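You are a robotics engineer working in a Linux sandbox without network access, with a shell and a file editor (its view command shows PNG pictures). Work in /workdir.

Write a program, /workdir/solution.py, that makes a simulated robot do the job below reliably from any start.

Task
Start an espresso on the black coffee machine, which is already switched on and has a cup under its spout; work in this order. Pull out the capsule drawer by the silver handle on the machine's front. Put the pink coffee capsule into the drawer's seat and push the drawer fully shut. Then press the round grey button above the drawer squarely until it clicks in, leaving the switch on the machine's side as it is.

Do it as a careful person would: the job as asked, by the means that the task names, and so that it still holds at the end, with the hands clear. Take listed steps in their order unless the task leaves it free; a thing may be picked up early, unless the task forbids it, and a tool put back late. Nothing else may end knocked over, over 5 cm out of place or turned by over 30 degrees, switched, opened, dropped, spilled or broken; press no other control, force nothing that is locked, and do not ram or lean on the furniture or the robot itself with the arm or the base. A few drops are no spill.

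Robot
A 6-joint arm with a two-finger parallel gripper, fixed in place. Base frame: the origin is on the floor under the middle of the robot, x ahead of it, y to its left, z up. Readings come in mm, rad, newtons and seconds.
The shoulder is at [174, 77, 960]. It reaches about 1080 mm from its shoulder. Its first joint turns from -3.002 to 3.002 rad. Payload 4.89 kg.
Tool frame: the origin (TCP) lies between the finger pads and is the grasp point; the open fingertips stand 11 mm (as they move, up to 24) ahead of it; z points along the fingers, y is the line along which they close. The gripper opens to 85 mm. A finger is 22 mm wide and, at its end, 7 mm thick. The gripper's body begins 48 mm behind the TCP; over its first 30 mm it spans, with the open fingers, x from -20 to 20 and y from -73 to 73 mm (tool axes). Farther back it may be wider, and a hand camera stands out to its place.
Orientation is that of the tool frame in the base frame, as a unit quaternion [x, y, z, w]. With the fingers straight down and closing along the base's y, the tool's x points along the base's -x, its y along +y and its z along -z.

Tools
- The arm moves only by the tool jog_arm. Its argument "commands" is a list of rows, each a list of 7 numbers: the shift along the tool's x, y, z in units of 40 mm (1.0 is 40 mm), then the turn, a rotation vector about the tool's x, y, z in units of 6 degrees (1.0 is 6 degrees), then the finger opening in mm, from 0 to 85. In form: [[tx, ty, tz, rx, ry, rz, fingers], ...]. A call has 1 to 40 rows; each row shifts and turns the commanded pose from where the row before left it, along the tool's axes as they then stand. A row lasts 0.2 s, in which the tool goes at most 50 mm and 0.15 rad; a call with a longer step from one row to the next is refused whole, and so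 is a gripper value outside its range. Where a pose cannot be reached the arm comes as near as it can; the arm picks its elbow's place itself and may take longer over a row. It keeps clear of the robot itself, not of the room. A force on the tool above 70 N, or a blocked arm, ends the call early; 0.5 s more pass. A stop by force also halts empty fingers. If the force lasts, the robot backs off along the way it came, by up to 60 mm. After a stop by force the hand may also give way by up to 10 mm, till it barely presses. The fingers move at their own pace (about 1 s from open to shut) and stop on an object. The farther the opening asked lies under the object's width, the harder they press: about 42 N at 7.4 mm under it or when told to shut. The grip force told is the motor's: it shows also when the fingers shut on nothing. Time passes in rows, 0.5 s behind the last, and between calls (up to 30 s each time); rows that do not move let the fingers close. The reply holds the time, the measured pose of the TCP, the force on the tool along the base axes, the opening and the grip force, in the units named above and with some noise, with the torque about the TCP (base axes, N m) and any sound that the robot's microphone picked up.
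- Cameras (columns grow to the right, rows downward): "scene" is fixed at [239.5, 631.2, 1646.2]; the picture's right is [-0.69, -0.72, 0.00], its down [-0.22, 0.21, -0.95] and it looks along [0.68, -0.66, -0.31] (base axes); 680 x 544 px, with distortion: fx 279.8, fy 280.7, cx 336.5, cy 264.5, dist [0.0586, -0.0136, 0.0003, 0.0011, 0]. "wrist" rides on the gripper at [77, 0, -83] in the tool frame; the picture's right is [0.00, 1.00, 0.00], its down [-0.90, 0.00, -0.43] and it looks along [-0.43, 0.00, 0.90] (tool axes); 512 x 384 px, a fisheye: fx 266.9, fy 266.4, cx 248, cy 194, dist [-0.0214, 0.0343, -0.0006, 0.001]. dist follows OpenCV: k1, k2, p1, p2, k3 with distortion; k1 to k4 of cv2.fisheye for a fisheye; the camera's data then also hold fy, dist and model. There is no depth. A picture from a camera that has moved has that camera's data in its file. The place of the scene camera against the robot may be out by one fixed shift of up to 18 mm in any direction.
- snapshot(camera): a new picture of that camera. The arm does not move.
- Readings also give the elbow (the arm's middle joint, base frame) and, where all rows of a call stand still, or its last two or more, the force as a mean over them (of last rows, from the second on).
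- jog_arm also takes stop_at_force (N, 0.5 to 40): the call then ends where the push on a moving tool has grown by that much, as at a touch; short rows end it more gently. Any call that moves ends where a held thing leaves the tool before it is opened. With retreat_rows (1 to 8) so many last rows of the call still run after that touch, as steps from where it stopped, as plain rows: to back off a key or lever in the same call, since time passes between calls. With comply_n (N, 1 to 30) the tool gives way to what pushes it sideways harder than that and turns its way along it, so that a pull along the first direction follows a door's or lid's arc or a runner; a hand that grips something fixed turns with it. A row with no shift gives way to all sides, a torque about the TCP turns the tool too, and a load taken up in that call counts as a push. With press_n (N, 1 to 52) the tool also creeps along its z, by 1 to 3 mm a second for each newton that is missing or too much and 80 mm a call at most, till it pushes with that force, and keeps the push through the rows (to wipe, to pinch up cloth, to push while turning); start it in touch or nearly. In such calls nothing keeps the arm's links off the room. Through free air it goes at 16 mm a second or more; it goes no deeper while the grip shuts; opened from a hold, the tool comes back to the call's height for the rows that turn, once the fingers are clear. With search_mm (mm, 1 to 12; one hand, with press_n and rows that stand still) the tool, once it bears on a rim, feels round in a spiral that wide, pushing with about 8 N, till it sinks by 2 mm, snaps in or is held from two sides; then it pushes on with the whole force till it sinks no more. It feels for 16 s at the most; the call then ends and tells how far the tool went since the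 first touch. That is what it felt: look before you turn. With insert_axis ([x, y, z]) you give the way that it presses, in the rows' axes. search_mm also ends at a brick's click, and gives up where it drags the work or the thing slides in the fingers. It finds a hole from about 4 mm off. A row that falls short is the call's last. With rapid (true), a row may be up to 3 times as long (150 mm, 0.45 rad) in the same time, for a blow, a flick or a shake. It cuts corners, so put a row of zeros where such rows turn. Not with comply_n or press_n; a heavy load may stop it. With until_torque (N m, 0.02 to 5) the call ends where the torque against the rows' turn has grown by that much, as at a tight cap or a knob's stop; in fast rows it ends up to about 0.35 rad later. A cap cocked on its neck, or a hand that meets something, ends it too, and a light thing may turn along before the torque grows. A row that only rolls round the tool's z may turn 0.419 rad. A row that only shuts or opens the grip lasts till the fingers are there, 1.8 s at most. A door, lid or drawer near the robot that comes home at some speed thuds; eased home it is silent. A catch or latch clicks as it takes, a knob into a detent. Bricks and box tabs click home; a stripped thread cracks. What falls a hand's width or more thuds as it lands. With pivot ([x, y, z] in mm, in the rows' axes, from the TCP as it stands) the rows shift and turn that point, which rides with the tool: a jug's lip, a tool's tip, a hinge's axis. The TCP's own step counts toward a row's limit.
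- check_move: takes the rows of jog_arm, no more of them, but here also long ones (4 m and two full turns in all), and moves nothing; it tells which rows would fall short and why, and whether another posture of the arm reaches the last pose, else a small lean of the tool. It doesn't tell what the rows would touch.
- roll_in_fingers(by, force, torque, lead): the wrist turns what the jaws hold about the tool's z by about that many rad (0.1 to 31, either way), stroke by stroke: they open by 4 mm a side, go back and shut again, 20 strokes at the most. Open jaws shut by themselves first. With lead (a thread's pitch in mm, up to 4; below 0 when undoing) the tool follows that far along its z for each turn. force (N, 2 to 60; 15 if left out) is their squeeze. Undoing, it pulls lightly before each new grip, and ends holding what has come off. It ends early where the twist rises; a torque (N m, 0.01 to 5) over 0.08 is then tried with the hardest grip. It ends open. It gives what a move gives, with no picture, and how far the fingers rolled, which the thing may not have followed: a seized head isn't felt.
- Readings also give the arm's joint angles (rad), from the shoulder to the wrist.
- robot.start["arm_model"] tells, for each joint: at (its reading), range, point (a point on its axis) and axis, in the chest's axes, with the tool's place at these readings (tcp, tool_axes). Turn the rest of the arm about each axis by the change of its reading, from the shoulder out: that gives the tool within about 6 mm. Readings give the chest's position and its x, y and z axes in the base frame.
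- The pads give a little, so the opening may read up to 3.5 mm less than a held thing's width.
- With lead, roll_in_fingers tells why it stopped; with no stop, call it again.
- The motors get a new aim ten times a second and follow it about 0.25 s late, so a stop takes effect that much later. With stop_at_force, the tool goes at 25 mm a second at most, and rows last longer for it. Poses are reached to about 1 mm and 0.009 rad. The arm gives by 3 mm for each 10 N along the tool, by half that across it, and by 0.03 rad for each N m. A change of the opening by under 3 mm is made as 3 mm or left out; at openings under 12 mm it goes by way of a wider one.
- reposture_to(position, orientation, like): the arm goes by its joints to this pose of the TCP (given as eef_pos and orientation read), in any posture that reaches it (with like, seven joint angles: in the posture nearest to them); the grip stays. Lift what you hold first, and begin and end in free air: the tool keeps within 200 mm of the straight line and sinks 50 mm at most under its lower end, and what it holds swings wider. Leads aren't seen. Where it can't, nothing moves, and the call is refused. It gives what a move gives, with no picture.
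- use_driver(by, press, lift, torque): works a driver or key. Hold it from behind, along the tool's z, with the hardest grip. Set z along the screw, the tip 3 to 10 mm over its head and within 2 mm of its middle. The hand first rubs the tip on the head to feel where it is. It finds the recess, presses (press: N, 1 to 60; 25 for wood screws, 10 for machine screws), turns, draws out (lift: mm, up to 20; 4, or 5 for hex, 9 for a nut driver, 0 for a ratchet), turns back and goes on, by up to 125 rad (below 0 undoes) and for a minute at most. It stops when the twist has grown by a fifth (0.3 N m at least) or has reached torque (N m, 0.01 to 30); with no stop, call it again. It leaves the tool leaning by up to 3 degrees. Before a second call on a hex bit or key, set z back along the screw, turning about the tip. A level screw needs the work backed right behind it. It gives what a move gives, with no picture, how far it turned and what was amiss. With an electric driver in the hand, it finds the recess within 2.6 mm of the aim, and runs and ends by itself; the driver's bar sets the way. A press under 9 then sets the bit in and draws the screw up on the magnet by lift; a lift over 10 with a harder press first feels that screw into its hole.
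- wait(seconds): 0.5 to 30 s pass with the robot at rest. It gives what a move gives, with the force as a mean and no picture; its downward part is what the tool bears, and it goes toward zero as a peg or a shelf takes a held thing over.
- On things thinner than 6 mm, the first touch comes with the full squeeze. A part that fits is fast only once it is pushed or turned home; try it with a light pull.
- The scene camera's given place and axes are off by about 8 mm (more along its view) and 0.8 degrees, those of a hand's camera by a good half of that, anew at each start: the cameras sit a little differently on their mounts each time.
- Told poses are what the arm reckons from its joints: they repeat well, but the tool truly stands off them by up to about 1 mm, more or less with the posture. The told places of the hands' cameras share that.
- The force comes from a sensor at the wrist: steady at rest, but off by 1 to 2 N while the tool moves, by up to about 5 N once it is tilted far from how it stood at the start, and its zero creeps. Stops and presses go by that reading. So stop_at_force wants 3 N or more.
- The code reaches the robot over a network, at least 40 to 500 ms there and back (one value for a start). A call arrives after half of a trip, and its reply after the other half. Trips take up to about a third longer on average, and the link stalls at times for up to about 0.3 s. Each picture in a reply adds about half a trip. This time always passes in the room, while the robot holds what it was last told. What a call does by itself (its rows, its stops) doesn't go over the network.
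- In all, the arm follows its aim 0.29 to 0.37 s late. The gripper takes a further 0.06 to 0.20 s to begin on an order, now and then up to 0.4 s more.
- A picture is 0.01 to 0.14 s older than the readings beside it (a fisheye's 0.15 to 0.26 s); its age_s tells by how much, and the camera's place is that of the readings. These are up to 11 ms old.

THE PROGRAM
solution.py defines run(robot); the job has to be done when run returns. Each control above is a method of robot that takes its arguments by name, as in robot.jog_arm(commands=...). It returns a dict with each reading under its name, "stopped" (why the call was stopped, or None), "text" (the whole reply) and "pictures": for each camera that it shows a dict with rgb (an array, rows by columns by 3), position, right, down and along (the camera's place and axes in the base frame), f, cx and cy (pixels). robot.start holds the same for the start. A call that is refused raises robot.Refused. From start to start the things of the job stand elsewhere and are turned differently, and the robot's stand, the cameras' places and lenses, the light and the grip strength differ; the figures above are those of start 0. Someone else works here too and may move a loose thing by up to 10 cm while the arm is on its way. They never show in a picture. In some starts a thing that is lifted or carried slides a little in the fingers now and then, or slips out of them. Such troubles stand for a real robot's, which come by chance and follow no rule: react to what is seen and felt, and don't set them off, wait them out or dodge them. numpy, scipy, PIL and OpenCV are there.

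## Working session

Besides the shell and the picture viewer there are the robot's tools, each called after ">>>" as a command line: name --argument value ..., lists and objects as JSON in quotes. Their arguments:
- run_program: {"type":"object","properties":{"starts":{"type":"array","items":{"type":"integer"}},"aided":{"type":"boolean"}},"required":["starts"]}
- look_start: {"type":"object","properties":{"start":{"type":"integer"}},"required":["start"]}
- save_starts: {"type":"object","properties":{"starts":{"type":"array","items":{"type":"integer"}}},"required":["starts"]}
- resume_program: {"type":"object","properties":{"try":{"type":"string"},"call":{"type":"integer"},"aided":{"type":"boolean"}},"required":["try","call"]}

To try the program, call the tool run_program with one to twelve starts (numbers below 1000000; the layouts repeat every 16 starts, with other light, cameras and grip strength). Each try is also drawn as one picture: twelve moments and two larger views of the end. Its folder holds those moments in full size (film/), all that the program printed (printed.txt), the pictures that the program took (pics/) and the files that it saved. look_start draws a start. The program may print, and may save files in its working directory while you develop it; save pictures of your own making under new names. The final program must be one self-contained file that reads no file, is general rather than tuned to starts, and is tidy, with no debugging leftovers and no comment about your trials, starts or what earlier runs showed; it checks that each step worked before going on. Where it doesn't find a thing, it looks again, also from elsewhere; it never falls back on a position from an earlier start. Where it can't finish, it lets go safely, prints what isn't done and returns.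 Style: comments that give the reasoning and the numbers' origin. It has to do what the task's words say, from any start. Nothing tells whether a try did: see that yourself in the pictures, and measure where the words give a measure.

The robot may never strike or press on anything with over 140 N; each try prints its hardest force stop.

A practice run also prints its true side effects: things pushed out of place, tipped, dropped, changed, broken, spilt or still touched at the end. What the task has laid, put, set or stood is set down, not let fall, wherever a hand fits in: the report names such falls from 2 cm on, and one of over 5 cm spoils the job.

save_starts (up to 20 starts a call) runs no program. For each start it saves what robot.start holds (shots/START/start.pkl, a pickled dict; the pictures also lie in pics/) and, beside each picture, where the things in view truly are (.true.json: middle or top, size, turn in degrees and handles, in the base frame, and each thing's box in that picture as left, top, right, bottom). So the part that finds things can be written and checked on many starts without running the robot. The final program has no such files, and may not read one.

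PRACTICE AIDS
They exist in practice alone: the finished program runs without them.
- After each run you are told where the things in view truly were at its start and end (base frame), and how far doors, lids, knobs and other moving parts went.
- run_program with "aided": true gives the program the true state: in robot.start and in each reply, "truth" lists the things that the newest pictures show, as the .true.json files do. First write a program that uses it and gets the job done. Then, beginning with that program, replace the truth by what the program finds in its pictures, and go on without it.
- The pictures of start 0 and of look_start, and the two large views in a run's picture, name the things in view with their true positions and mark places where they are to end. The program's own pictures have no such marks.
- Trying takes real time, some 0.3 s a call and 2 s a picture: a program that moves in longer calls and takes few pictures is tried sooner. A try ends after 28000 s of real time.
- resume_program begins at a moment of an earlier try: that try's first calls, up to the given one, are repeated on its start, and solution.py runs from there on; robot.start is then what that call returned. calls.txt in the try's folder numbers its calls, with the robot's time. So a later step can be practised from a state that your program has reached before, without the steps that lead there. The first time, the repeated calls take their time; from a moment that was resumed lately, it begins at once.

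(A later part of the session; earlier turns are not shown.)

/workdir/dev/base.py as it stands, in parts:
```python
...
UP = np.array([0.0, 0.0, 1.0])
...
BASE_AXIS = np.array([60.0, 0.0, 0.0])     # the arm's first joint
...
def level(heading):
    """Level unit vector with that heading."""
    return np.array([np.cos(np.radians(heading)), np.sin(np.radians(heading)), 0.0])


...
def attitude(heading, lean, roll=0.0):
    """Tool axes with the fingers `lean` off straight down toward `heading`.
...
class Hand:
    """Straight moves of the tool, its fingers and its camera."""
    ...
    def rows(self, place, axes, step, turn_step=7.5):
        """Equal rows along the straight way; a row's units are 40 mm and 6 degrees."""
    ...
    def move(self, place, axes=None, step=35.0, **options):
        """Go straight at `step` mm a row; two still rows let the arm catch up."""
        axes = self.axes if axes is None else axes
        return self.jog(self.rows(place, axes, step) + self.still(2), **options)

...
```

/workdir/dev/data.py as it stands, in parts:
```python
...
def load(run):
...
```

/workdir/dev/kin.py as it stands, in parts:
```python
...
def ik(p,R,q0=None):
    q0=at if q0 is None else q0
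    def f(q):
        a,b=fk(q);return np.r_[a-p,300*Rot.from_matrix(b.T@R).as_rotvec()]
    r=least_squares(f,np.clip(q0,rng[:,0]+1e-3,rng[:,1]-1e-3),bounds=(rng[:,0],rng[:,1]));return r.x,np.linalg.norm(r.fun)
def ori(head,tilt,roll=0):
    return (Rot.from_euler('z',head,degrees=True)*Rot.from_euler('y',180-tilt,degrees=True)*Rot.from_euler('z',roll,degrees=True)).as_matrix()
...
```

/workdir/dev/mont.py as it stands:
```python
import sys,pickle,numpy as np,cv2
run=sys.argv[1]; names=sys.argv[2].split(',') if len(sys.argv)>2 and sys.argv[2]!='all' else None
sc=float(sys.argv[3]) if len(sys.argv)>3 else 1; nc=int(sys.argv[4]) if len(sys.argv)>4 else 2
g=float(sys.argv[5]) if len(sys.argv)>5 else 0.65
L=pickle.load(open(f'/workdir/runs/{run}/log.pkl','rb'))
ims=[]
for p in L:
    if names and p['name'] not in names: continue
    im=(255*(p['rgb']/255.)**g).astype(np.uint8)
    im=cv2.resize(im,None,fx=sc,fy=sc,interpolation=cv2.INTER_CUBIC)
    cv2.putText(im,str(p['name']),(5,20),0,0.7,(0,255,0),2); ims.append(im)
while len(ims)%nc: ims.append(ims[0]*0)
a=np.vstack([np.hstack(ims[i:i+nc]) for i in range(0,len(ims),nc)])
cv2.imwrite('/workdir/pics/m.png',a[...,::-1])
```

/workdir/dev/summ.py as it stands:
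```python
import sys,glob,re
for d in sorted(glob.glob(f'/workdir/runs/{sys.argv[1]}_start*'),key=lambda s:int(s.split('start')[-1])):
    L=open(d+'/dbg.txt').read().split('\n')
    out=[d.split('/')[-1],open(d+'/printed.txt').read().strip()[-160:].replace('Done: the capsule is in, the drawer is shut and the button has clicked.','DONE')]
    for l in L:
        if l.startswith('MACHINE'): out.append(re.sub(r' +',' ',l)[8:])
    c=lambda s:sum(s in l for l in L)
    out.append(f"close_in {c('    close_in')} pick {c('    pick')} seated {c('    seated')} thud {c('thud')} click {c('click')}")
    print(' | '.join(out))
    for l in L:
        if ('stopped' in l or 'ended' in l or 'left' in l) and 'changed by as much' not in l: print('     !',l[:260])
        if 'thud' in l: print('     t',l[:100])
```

```bash
cd /workdir && cat runs/013_start34/dbg.txt runs/013_start37/dbg.txt | cut -c1-260; head -3 runs/013_start36/dbg.txt | cut -c1-200; python3 dev/summ.py 013 | cut -c1-170 | grep -v "close_in 1 pick 1 seated 1 thud 0"; for s in 30 32; do grep -E "still_there None" -B3 runs/013_start$s/dbg.txt | cut -c1-150; done
```

```text
1 1.8 spot_machine  [305.8, -291.2, 1336.9] F [-0.6, -0.4, -0.4] w 85.1 0.1   [([758.0, -464.0, 1040.0], 0)] [0.0, -0.0]
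2 2.8 spot_machine  [305.7, -291.4, 1336.9] F [-0.8, -0.7, -0.6] w 85.1 0.1   [([758.0, -464.0, 1040.0], 0)] [0.0, -0.0]
3 3.8 spot_machine  [305.7, -291.4, 1336.9] F [-0.6, -0.3, -0.5] w 85.1 0.0   [([758.0, -464.0, 1040.0], 0)] [0.0, -0.0]
4 4.8 withdraw {'stop_at_force': 15} [305.7, -291.4, 1336.9] F [-0.7, -0.6, -0.5] w 85.1 0.1   [([758.0, -464.0, 1040.0], 0)] [0.0, -0.0]
1 1.9 spot_machine  [341.9, -234.7, 1350.0] F [0.9, -0.3, 1.3] w 85.3 0.0   [([727.0, -420.0, 1040.0], 0)] [0.0, -0.0]
2 2.9 spot_machine  [341.9, -234.8, 1350.0] F [1.0, -1.0, 0.8] w 85.3 0.0   [([727.0, -420.0, 1040.0], 0)] [0.0, -0.0]
3 3.8 spot_machine  [341.9, -234.8, 1350.0] F [0.7, -0.6, 1.3] w 85.3 0.1   [([727.0, -420.0, 1040.0], 0)] [0.0, -0.0]
4 4.7 withdraw {'stop_at_force': 15} [341.9, -234.8, 1350.0] F [0.7, -0.8, 1.2] w 85.3 0.1   [([727.0, -420.0, 1040.0], 0)] [0.0, -0.0]
1 2.7 spot_machine  [460.1, -0.2, 1340.1] F [1.2, -1.0, 1.3] w 85.1 0.1   [([810.0, -382.0, 1040.0], 0)] [0.0, -0.0]
2 13.6 spot_machine {'seconds': 10.3} [460.1, -0.2, 1340.1] F [1.2, -0.6, 1.4] w 85.1 0.0   [([810.0, -382.0, 1040.0], 0)] [0.0, -0.0]
3 PIC spot_machine [([810.0, -382.0, 1040.0], 0)] [0.0, -0.0]
013_start30 | DONE | [ 733. -104.5 1186. ] -0.06 8 [1.1 1.7 5.7] [ 0.2 -0.1 0.4] | close_in 2 pick 2 seated 1 thud 0 click 1
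013_start32 | DONE | [ 783.2 -154.9 1184.6] -0.42 8 [ 1. 4. -4.6] [ 0.5 0.4 -0.4] | close_in 2 pick 2 seated 1 thud 0 click 1
013_start34 | Stopped: the arm could not get where it had to go. Not done: pull out the drawer, put the capsule in its seat, shut the drawer, press the button. | close_in
013_start37 | Stopped: the arm could not get where it had to go. Not done: pull out the drawer, put the capsule in its seat, shut the drawer, press the button. | close_in
37 65.2 pick<load_capsule  [761.5, -368.8, 1118.8] F [-0.1, -0.8, -0.9] w 62.0 0.0   [([762.0, -369.0, 1040.0], 0)] [110.0, -0.0]
38 66.9 pick<load_capsule  [760.7, -368.4, 1094.6] F [-0.3, -0.5, -0.8] w 62.0 0.0   [([783.0, -446.0, 1040.0], 0)] [110.0, -0.0]
39 PIC still_there<pick [([783.0, -446.0, 1040.0], 0)] [110.0, -0.0]
    still_there None
37 64.9 pick<load_capsule  [816.2, -456.0, 1116.4] F [-0.3, 0.0, -1.1] w 62.5 0.1   [([906.0, -448.0, 1040.0], 0)] [110.0, -0.0]
38 66.7 pick<load_capsule  [815.4, -455.4, 1091.8] F [-0.1, 0.1, -0.4] w 62.5 0.0   [([906.0, -448.0, 1040.0], 0)] [110.0, -0.0]
39 PIC still_there<pick [([906.0, -448.0, 1040.0], 0)] [110.0, -0.0]
    still_there None
```

```bash
cd /workdir && cat dev/kin.py; cat dev/data.py | head -40; ls shots
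```

```text
import numpy as np,pickle
from scipy.spatial.transform import Rotation as Rot
from scipy.optimize import least_squares
M=pickle.load(open('/workdir/shots/0/start.pkl','rb'))['arm_model']
idx=[0,1,3,4,5,6]
at=np.array(M['at'])[idx];P=np.array(M['point'])[idx]+[0,0,960];A=np.array(M['axis'])[idx];rng=np.array(M['range'])[idx]
A/=np.linalg.norm(A,axis=1)[:,None]
tcp=np.array(M['tcp'])+[0,0,960];R0=np.array(M['tool_axes']).T
def fk(q,pts=False):
    R=np.eye(3);t=np.zeros(3);out=[]
    for i in range(6):
        out.append(R@P[i]+t)
        Ri=Rot.from_rotvec(A[i]*(q[i]-at[i])).as_matrix()
        t=t+R@(P[i]-Ri@P[i]);R=R@Ri
    return (R@tcp+t,R@R0,out) if pts else (R@tcp+t,R@R0)
def ik(p,R,q0=None):
    q0=at if q0 is None else q0
    def f(q):
        a,b=fk(q);return np.r_[a-p,300*Rot.from_matrix(b.T@R).as_rotvec()]
    r=least_squares(f,np.clip(q0,rng[:,0]+1e-3,rng[:,1]-1e-3),bounds=(rng[:,0],rng[:,1]));return r.x,np.linalg.norm(r.fun)
def ori(head,tilt,roll=0):
    return (Rot.from_euler('z',head,degrees=True)*Rot.from_euler('y',180-tilt,degrees=True)*Rot.from_euler('z',roll,degrees=True)).as_matrix()
if __name__=='__main__':
    np.set_printoptions(precision=2,suppress=True)
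    print(ori(0,90,90),ori(0,0,0))
    for p in ([510,-75,1125],[676,-75,1125],[560,-125,1125],[776,-175,1125]):
        for t in (90,75,70):
            q,e=ik(np.array(p),ori(0,t,90),np.array([-.8,.3,2.2,4,.7,1.57]));print(p,t,q,round(e,1),np.array(fk(q,1)[2][3]))
    for p in ([795,-520,1050],[795,-520,1170],[817,-456,1050],[817,-456,1170],[880,-540,1050],[880,-540,1150]):
        for t in (0,15,20,25,30):
            h=np.degrees(np.arctan2(p[1],p[0]-60))
            q,e=ik(np.array(p),ori(h,t),np.array([-.8,.5,.8,1.4,1.5,0]));print(p,t,q,round(e,1))
import pickle,numpy as np,cv2,glob
def load(run):
    L=pickle.load(open(f'/workdir/runs/{run}/log.pkl','rb'))
    D={p['name']:p for p in L}
    d=None
    for p in L:
        for t in p['truth'] or []:
            if t['name']=='capsule drawer' and d is None: d=t
    n=-np.array(d['axis']);n/=np.linalg.norm(n);l=np.cross([0,0,1],n)
    B=np.array(d['handles'][0])+7*n+20*l+[0,0,60]
    return D,B,n,l
def proj(p,X):
    X=np.atleast_2d(X)-p['position']
    c=X@np.array([p['right'],p['down'],p['along']]).T
    r=np.hypot(c[:,0],c[:,1]);th=np.arctan2(r,c[:,2]);k=p['dist']
    td=th*(1+k[0]*th**2+k[1]*th**4+k[2]*th**6+k[3]*th**8)
    return np.c_[p['cx']+p['f']*td*c[:,0]/r,p['cy']+p['fy']*td*c[:,1]/r]
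def calib(D,B,l,names=('s0g','s1','m0','mB','mA','mE','mD','d0','m1','m2','m3')):
    from vis import View,pairs,least_squares
    obs=[]
    for nm in names:
        if nm not in D: continue
        v=View(D[nm]);P=pairs(v)
        if len(P)==1: obs.append((v,np.array([P[0][1]['px'],P[0][0]['px']])))
    n=np.cross(l,[0,0,1]);X=np.array([B+2.1*n,B+8.4*n-60*l-[0,0,1.0]])
    def res(x): return np.r_[np.concatenate([(v.project(X,x)-px).ravel() for v,px in obs]),x[:3]/4*.3,x[3:]/.007*.3]
    return least_squares(res,np.zeros(6),x_scale=np.r_[np.ones(3),np.ones(3)*.005]).x
0
1
10
11
12
13
14
15
2
3
4
5
6
7
8
9
```

```bash
cd /workdir && cat > dev/e1.py <<'E'
def run(robot):
    h=Hand(robot)
    print(robot.start['text'][:700])
    station = BASE_AXIS + 400 * level(0) + (960 + 380) * UP
    print(robot.check_move(commands=h.rows(station,attitude(0,50),35))['text'][:700])
    h.move(station,attitude(0,50))
    print(h.reading['text'][:900])
E
cat dev/base.py dev/e1.py > solution.py
```

```text
(no output)
```

>>> run_program --starts '[34]' --aided true

```text
start 34: the program ran to its end; ended at 2 s after 2 calls; force stops 0; side effects: none; picture: runs/014_start34/film.png
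truly, at the start (base frame, mm): capsule drawer middle [797.0, -125.0, 1118.0], slid to 0.0 (shut 0.0, open 110.0); coffee capsule middle [758.0, -464.0, 1040.0], turned -76.0 degrees; brew button middle [737.0, -105.0, 1185.0], slid to -0.0 (shut 0.0, open 4.0); fitting room curtain middle [361.0, -636.0, 1135.0], its own corners [[1119.0, -622.0, 22.0], [-404.0, -707.0, 23.0], [-340.0, -635.0, 2250.0], [1065.0, -635.0, 2250.0]], 3% lying open
truly, at the end (base frame, mm): capsule drawer middle [797.0, -125.0, 1118.0], slid to 0.0 (shut 0.0, open 110.0); coffee capsule middle [758.0, -464.0, 1040.0], turned -76.0 degrees; capsule seat top [804.0, -125.0, 1105.0], turned -90.0 degrees; brew button middle [737.0, -105.0, 1185.0], slid to -0.0 (shut 0.0, open 4.0); fitting room curtain middle [361.0, -636.0, 1135.0], its own corners [[1119.0, -622.0, 22.0], [-404.0, -707.0, 23.0], [-340.0, -635.0, 2250.0], [1065.0, -635.0, 2250.0]], 3% lying open
truly, parts that move: capsule drawer slides from 0 (shut) to 110 (open) mm: 0 at the start, 0 to 0 on the way, 0 at the end; brew button slides from 0 (shut) to 4 (open) mm: -0 at the start, -0 to -0 on the way, -0 at the end
time_s: 0.0
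eef_pos: [244.5, -406.4, 1335.7]
orientation: [0.0, 1.0, 0.0, 0.0]
ft_force: [0.0, 0.0, 0.0]
torque: [0.0, 0.0, 0.0]
gripper_width: 85.1
grip_force: 0.0
joint angles: [-1.449, -0.037, 0.0, 1.093, 1.056, 1.571, -1.449]
elbow: [65.0, 16.0, 1384.9]
chest position: [-0.1, -0.1, 960.0]
chest axes: [[1.0, -0.0002, 0.0], [0.0002, 1.0, 0.0], [0.0, 0.0, 1.0]]
would fall short: row 5, 6, 7, 8, 9, 10, 11, 12, 13, 14 (row 5: the arm would meet the robot's body; short by 33.0 mm and 0.07 rad; another posture of the arm reaches the last pose)
time_s: 1.9
eef_pos: [305.1, -291.4, 1337.1]
orientation: [0.001, 0.992, -0.001, 0.124]
ft_force: [-1.2, -0.4, -0.3]
torque: [0.04, -0.18, 0.02]
gripper_width: 85.1
grip_force: 0.1
joint angles: [-1.4, -0.284, 0.0, 1.321, 1.082, 1.328, -1.395]
elbow: [46.7, 119.0, 1367.9]
out of reach, approached as far as the arm can: row 5 (row 5: the arm would meet the robot's body; short by 33.0 mm and 0.07 rad)
joints allow a turn about the tool's z of: [4.363, -1.571]
chest position: [-0.1, -0.1, 960.0]
chest axes: [[1.0, 0.0, 0.0], [0.0, 1.0, 0.0], [0.0, 0.0, 1.0]]
```

>>> save_starts --starts '[34,37,38,39,40,41,42,43,44,45,46,47,48,49,50,51,52,53,54,55]'

```text
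shots/34: start.pkl, pics/000_scene.true.json, pics/000_wrist.true.json
shots/37: start.pkl, pics/000_scene.true.json, pics/000_wrist.true.json
shots/38: start.pkl, pics/000_scene.true.json, pics/000_wrist.true.json
shots/39: start.pkl, pics/000_scene.true.json, pics/000_wrist.true.json
shots/40: start.pkl, pics/000_scene.true.json, pics/000_wrist.true.json
shots/41: start.pkl, pics/000_scene.true.json, pics/000_wrist.true.json
shots/42: start.pkl, pics/000_scene.true.json, pics/000_wrist.true.json
shots/43: start.pkl, pics/000_scene.true.json, pics/000_wrist.true.json
shots/44: start.pkl, pics/000_scene.true.json, pics/000_wrist.true.json
shots/45: start.pkl, pics/000_scene.true.json, pics/000_wrist.true.json
shots/46: start.pkl, pics/000_scene.true.json, pics/000_wrist.true.json
shots/47: start.pkl, pics/000_scene.true.json, pics/000_wrist.true.json
shots/48: start.pkl, pics/000_scene.true.json, pics/000_wrist.true.json
shots/49: start.pkl, pics/000_scene.true.json, pics/000_wrist.true.json
shots/50: start.pkl, pics/000_scene.true.json, pics/000_wrist.true.json
shots/51: start.pkl, pics/000_scene.true.json, pics/000_wrist.true.json
shots/52: start.pkl, pics/000_scene.true.json, pics/000_wrist.true.json
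shots/53: start.pkl, pics/000_scene.true.json, pics/000_wrist.true.json
shots/54: start.pkl, pics/000_scene.true.json, pics/000_wrist.true.json
shots/55: start.pkl, pics/000_scene.true.json, pics/000_wrist.true.json
```

```bash
cd /workdir && python3 - <<'E'
import pickle,glob,numpy as np
np.set_printoptions(precision=2,suppress=True,linewidth=200)
for s in sorted(int(p.split('/')[1]) for p in glob.glob('shots/*')):
    d=pickle.load(open(f'shots/{s}/start.pkl','rb'))
    p=np.array(d['eef_pos']); 
    print(s,s%16,p.round(0),'r',round(np.hypot(p[0]-60,p[1])),'b',round(np.degrees(np.arctan2(p[1],p[0]-60))),np.array(d['orientation']).round(1),np.array(d['joint angles'])[[0,1,3,4,5,6]],d['chest position'][2])
print(d['arm_model']['range'],d['arm_model']['point'])
E
```

```text
0 0 [ 344. -180. 1336.] r 336 b -32 [0. 1. 0. 0.] [-0.98 -0.29  1.29  1.    1.57 -0.98] 960.0
1 1 [ 349.  169. 1336.] r 335 b 30 [0. 1. 0. 0.] [ 0.12 -0.29  1.3   1.    1.57  0.12] 959.9
2 2 [ 367. -126. 1357.] r 332 b -22 [ 0.  1. -0.  0.] [-0.81 -0.27  1.22  0.95  1.57 -0.81] 960.0
3 3 [ 378.  -87. 1375.] r 330 b -15 [-0.  1.  0.  0.] [-0.69 -0.25  1.14  0.9   1.57 -0.69] 960.0
4 4 [ 363. -139. 1336.] r 333 b -25 [0. 1. 0. 0.] [-0.84 -0.3   1.3   1.    1.57 -0.84] 960.1
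5 5 [ 342.  184. 1336.] r 336 b 33 [0. 1. 0. 0.] [ 0.17 -0.29  1.29  1.    1.57  0.17] 960.0
6 6 [ 344. -180. 1336.] r 336 b -32 [0. 1. 0. 0.] [-0.98 -0.29  1.29  1.    1.57 -0.98] 959.9
7 7 [ 388.   23. 1336.] r 328 b 4 [0. 1. 0. 0.] [-0.35 -0.31  1.31  1.    1.57 -0.35] 960.1
8 8 [ 330.  204. 1336.] r 339 b 37 [0. 1. 0. 0.] [ 0.24 -0.29  1.29  1.    1.57  0.24] 959.9
9 9 [ 323. -216. 1335.] r 340 b -39 [0. 1. 0. 0.] [-1.09 -0.28  1.29  1.01  1.57 -1.09] 959.9
10 10 [ 344.  180. 1336.] r 336 b 32 [0. 1. 0. 0.] [ 0.15 -0.29  1.29  1.    1.57  0.15] 960.0
11 11 [ 380.   73. 1390.] r 328 b 13 [ 0.  1.  0. -0.] [-0.2  -0.23  1.08  0.85  1.57 -0.2 ] 959.8
12 12 [ 387.   31. 1378.] r 328 b 5 [ 0.  1. -0. -0.] [-0.32 -0.24  1.13  0.88  1.58 -0.32] 959.9
13 13 [ 316. -225. 1336.] r 341 b -41 [-0.  1. -0.  0.] [-1.12 -0.28  1.29  1.01  1.57 -1.13] 960.0
14 14 [ 256. -400. 1336.] r 445 b -64 [ 0.  1. -0.  0.] [-1.42 -0.04  1.09  1.06  1.57 -1.42] 959.8
15 15 [ 348.  172. 1335.] r 335 b 31 [-0.  1. -0. -0.] [ 0.13 -0.29  1.3   1.    1.57  0.13] 960.0
34 2 [ 244. -406. 1336.] r 446 b -66 [0. 1. 0. 0.] [-1.45 -0.04  1.09  1.06  1.57 -1.45] 960.0
37 5 [ 260. -396. 1357.] r 444 b -63 [0. 1. 0. 0.] [-1.41 -0.01  1.01  0.99  1.57 -1.41] 960.0
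38 6 [ 253. -295. 1374.] r 352 b -57 [-0.  1.  0.  0.] [-1.38 -0.2   1.11  0.91  1.57 -1.39] 960.0
39 7 [  83.  379. 1336.] r 380 b 86 [-0.  1.  0.  0.] [ 1.15 -0.19  1.23  1.03  1.57  1.15] 960.0
40 8 [ 370.  116. 1368.] r 331 b 20 [0. 1. 0. 0.] [-0.06 -0.26  1.17  0.92  1.57 -0.06] 960.0
41 9 [ 370. -117. 1372.] r 331 b -21 [0. 1. 0. 0.] [-0.78 -0.25  1.16  0.9   1.57 -0.78] 959.9
42 10 [ 384.   57. 1362.] r 329 b 10 [0. 1. 0. 0.] [-0.24 -0.27  1.2   0.93  1.57 -0.24] 960.0
43 11 [ 387.   29. 1335.] r 329 b 5 [-0.  1.  0. -0.] [-0.33 -0.31  1.31  1.    1.57 -0.33] 959.9
44 12 [ 375. -102. 1336.] r 331 b -18 [0. 1. 0. 0.] [-0.73 -0.3   1.3   1.    1.57 -0.73] 959.9
45 13 [ 360.  146. 1335.] r 333 b 26 [ 0.  1. -0.  0.] [ 0.04 -0.3   1.3   1.    1.57  0.04] 960.0
46 14 [ 315. -227. 1336.] r 341 b -42 [0. 1. 0. 0.] [-1.13 -0.28  1.29  1.01  1.57 -1.13] 960.0
47 15 [ 366.  129. 1336.] r 332 b 23 [ 0.  1. -0.  0.] [-0.02 -0.3   1.3   1.    1.57 -0.02] 959.8
48 0 [ 382.  -70. 1335.] r 330 b -12 [-0.  1.  0. -0.] [-0.63 -0.31  1.31  1.    1.57 -0.63] 960.0
49 1 [ 265. -393. 1336.] r 443 b -62 [-0.  1. -0.  0.] [-1.4  -0.04  1.1   1.06  1.57 -1.4 ] 960.0
50 2 [ 308. -370. 1335.] r 445 b -56 [ 0.  1.  0. -0.] [-1.28 -0.04  1.1   1.05  1.57 -1.28] 960.1
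51 3 [ 341.  186. 1336.] r 337 b 34 [0. 1. 0. 0.] [ 0.18 -0.29  1.29  1.    1.57  0.18] 959.9
52 4 [ 350. -166. 1368.] r 335 b -30 [ 0.  1. -0. -0.] [-0.93 -0.25  1.17  0.92  1.57 -0.93] 960.0
53 5 [ 381.   71. 1368.] r 329 b 13 [0. 1. 0. 0.] [-0.2  -0.26  1.17  0.91  1.57 -0.2 ] 959.8
54 6 [ 254. -293. 1363.] r 352 b -56 [0. 1. 0. 0.] [-1.38 -0.22  1.16  0.94  1.57 -1.38] 959.9
55 7 [ 437.  -60. 1363.] r 382 b -9 [-0.  1.  0.  0.] [-0.52 -0.15  1.11  0.96  1.57 -0.52] 960.0
[[-2.96706, 2.96706], [-1.65806, 1.95477], [0.0, 0.0], [0.03491, 2.86234], [-1.15192, 4.76475], [-2.96706, 2.96706], [-3.05433, 3.05433]] [[60.0, 0.0, 0.0], [128.3, 119.9, 0.0], [128.3, 119.9, 0.0], [8.1, 37.7, 420.2], [287.3, -121.5, 644.5], [350.2, -11.2, 644.5], [437.1, -60.7, 544.5]]
```

View /workdir/start0/pics/000_scene.png

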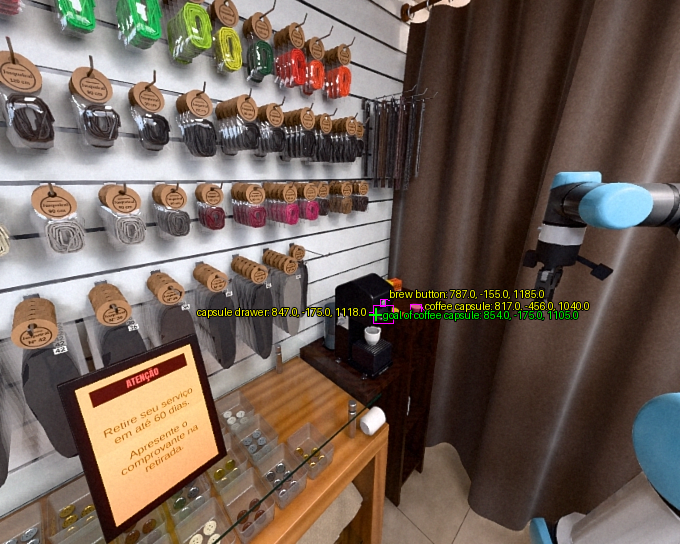

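```bash
cd /workdir && python3 dev/mont.py 010_start22 28,45,51,58 1.3 2 0.7 2>&1 | tail -1
```

```text
(no output)
```

View /workdir/pics/m.png

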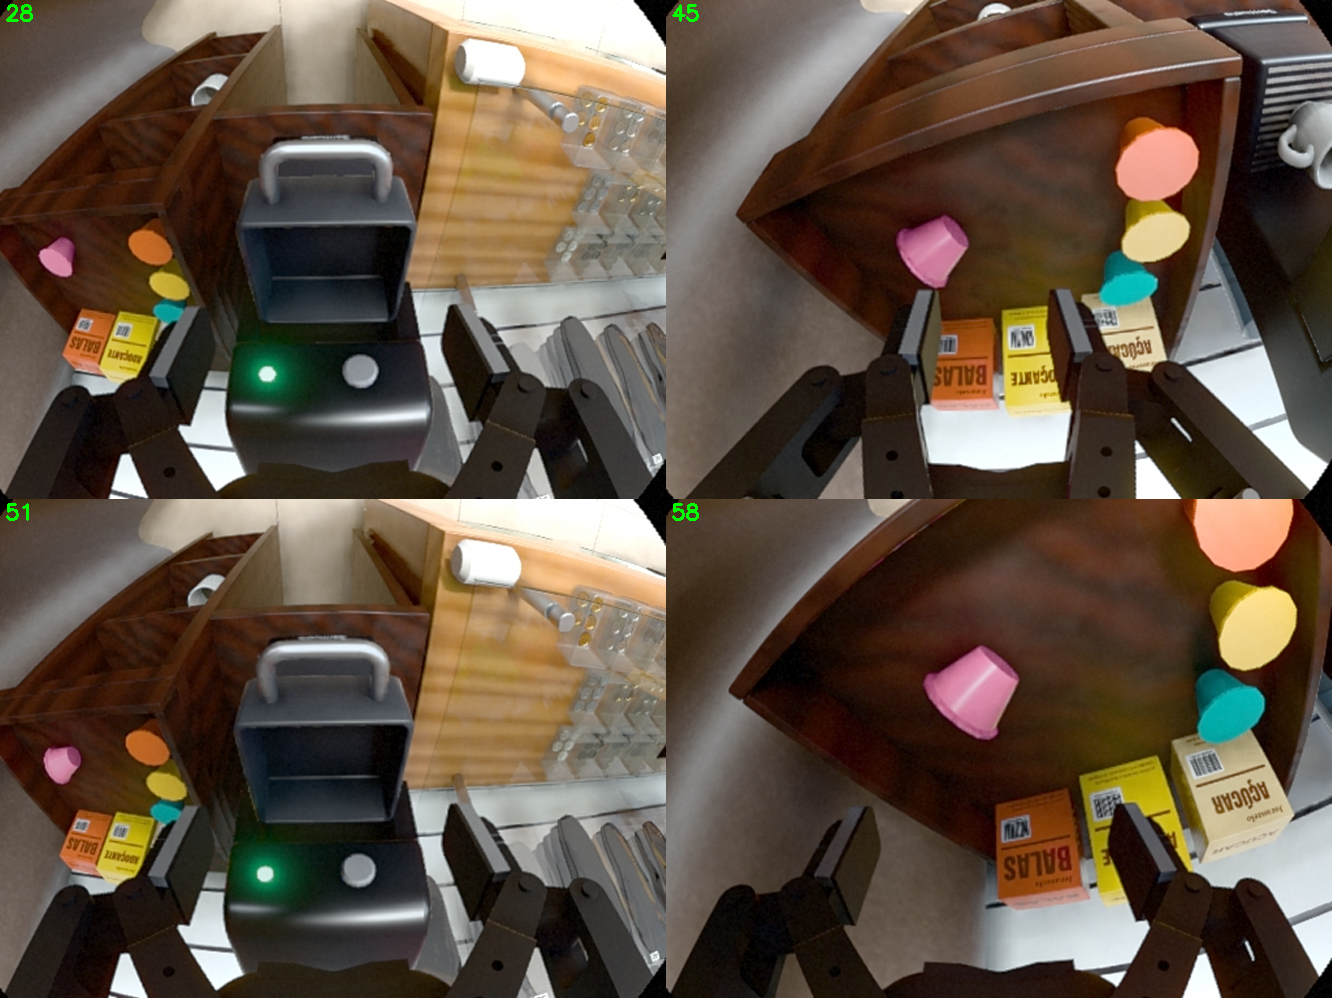

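```bash
cd /workdir/dev && cat > reach.py <<'E'
from kin import *
spots=[(817,-456),(795,-520),(756,-485),(810,-382),(772,-451),(727,-420),(770,-322),(793,345),(897,-396),(906,-448),(900,-540)]
for x,y in spots:
    out=np.degrees(np.arctan2(y,x-60)); row=[]
    for z in (1053,1110):
      for L in (20,25,30,35):
        ok=[]
        for d in range(-90,91,10):
            q,e=ik(np.array([x,y,z]),ori(out+d,L),np.array([np.radians(out)-.2,.6,1.1,2.1,1.5,-np.radians(d)]))
            if e<0.5 and q[2]<1.35+9: ok.append(d)
        row.append((min(ok),max(ok)) if ok else None)
    print((x,y),round(out),row)
E
time python3 reach.py
```

```text
(817, -456) -31 [(-70, 70), (-70, 70), (-80, 70), (-80, 70), (-50, 50), (-60, 60), (-70, 60), (-70, 70)]
(795, -520) -35 [(-60, 60), (-70, 60), (-70, 70), (-70, 70), (-40, 40), (-50, 50), (-60, 60), (-60, 60)]
(756, -485) -35 [(-90, 90), (-90, 90), (-90, 90), (-90, 90), (-80, 70), (-80, 80), (-80, 80), (-80, 80)]
(810, -382) -27 [(-90, 90), (-90, 90), (-90, 90), (-90, 90), (-80, 80), (-80, 80), (-80, 80), (-80, 80)]
(772, -451) -32 [(-90, 90), (-90, 90), (-90, 90), (-90, 90), (-80, 80), (-80, 80), (-80, 80), (-80, 80)]
(727, -420) -32 [(-90, 90), (-90, 90), (-90, 90), (-90, 90), (-90, 90), (-90, 90), (-90, 90), (-90, 90)]
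(770, -322) -24 [(-90, 90), (-90, 90), (-90, 90), (-90, 90), (-90, 90), (-90, 90), (-90, 90), (-90, 90)]
(793, 345) 25 [(-90, 90), (-90, 90), (-90, 90), (-90, 90), (-90, 90), (-90, 90), (-90, 90), (-90, 90)]
(897, -396) -25 [(-40, 40), (-50, 50), (-60, 60), (-60, 60), (-10, 10), (-40, 30), (-50, 40), (-50, 50)]
(906, -448) -28 [None, (-30, 30), (-40, 40), (-50, 50), None, None, (-20, 30), (-40, 40)]
(900, -540) -33 [None, None, None, (-20, 20), None, None, None, None]
real	0m27.444s
user	0m27.381s
sys	0m0.083s
```

```bash
cd /workdir && python3 - <<'E'
import pickle
L=pickle.load(open('runs/010_start22/log.pkl','rb'))
for t in L[-1]['truth']:
    if t['name']=='coffee capsule': print(t); break
E
cat dev/summ.py
```

```text
{'name': 'coffee capsule', 'centre': [782.0, -442.0, 1042.0], 'size': [46.0, 44.0, 31.0], 'yaw': -155.0, 'tilt': 75, 'foot_top_z': [1008.0, 1076.0]}
import sys,glob,re
for d in sorted(glob.glob(f'/workdir/runs/{sys.argv[1]}_start*'),key=lambda s:int(s.split('start')[-1])):
    L=open(d+'/dbg.txt').read().split('\n')
    out=[d.split('/')[-1],open(d+'/printed.txt').read().strip()[-160:].replace('Done: the capsule is in, the drawer is shut and the button has clicked.','DONE')]
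    for l in L:
        if l.startswith('MACHINE'): out.append(re.sub(r' +',' ',l)[8:])
    c=lambda s:sum(s in l for l in L)
    out.append(f"close_in {c('    close_in')} pick {c('    pick')} seated {c('    seated')} thud {c('thud')} click {c('click')}")
    print(' | '.join(out))
    for l in L:
        if ('stopped' in l or 'ended' in l or 'left' in l) and 'changed by as much' not in l: print('     !',l[:260])
        if 'thud' in l: print('     t',l[:100])
```

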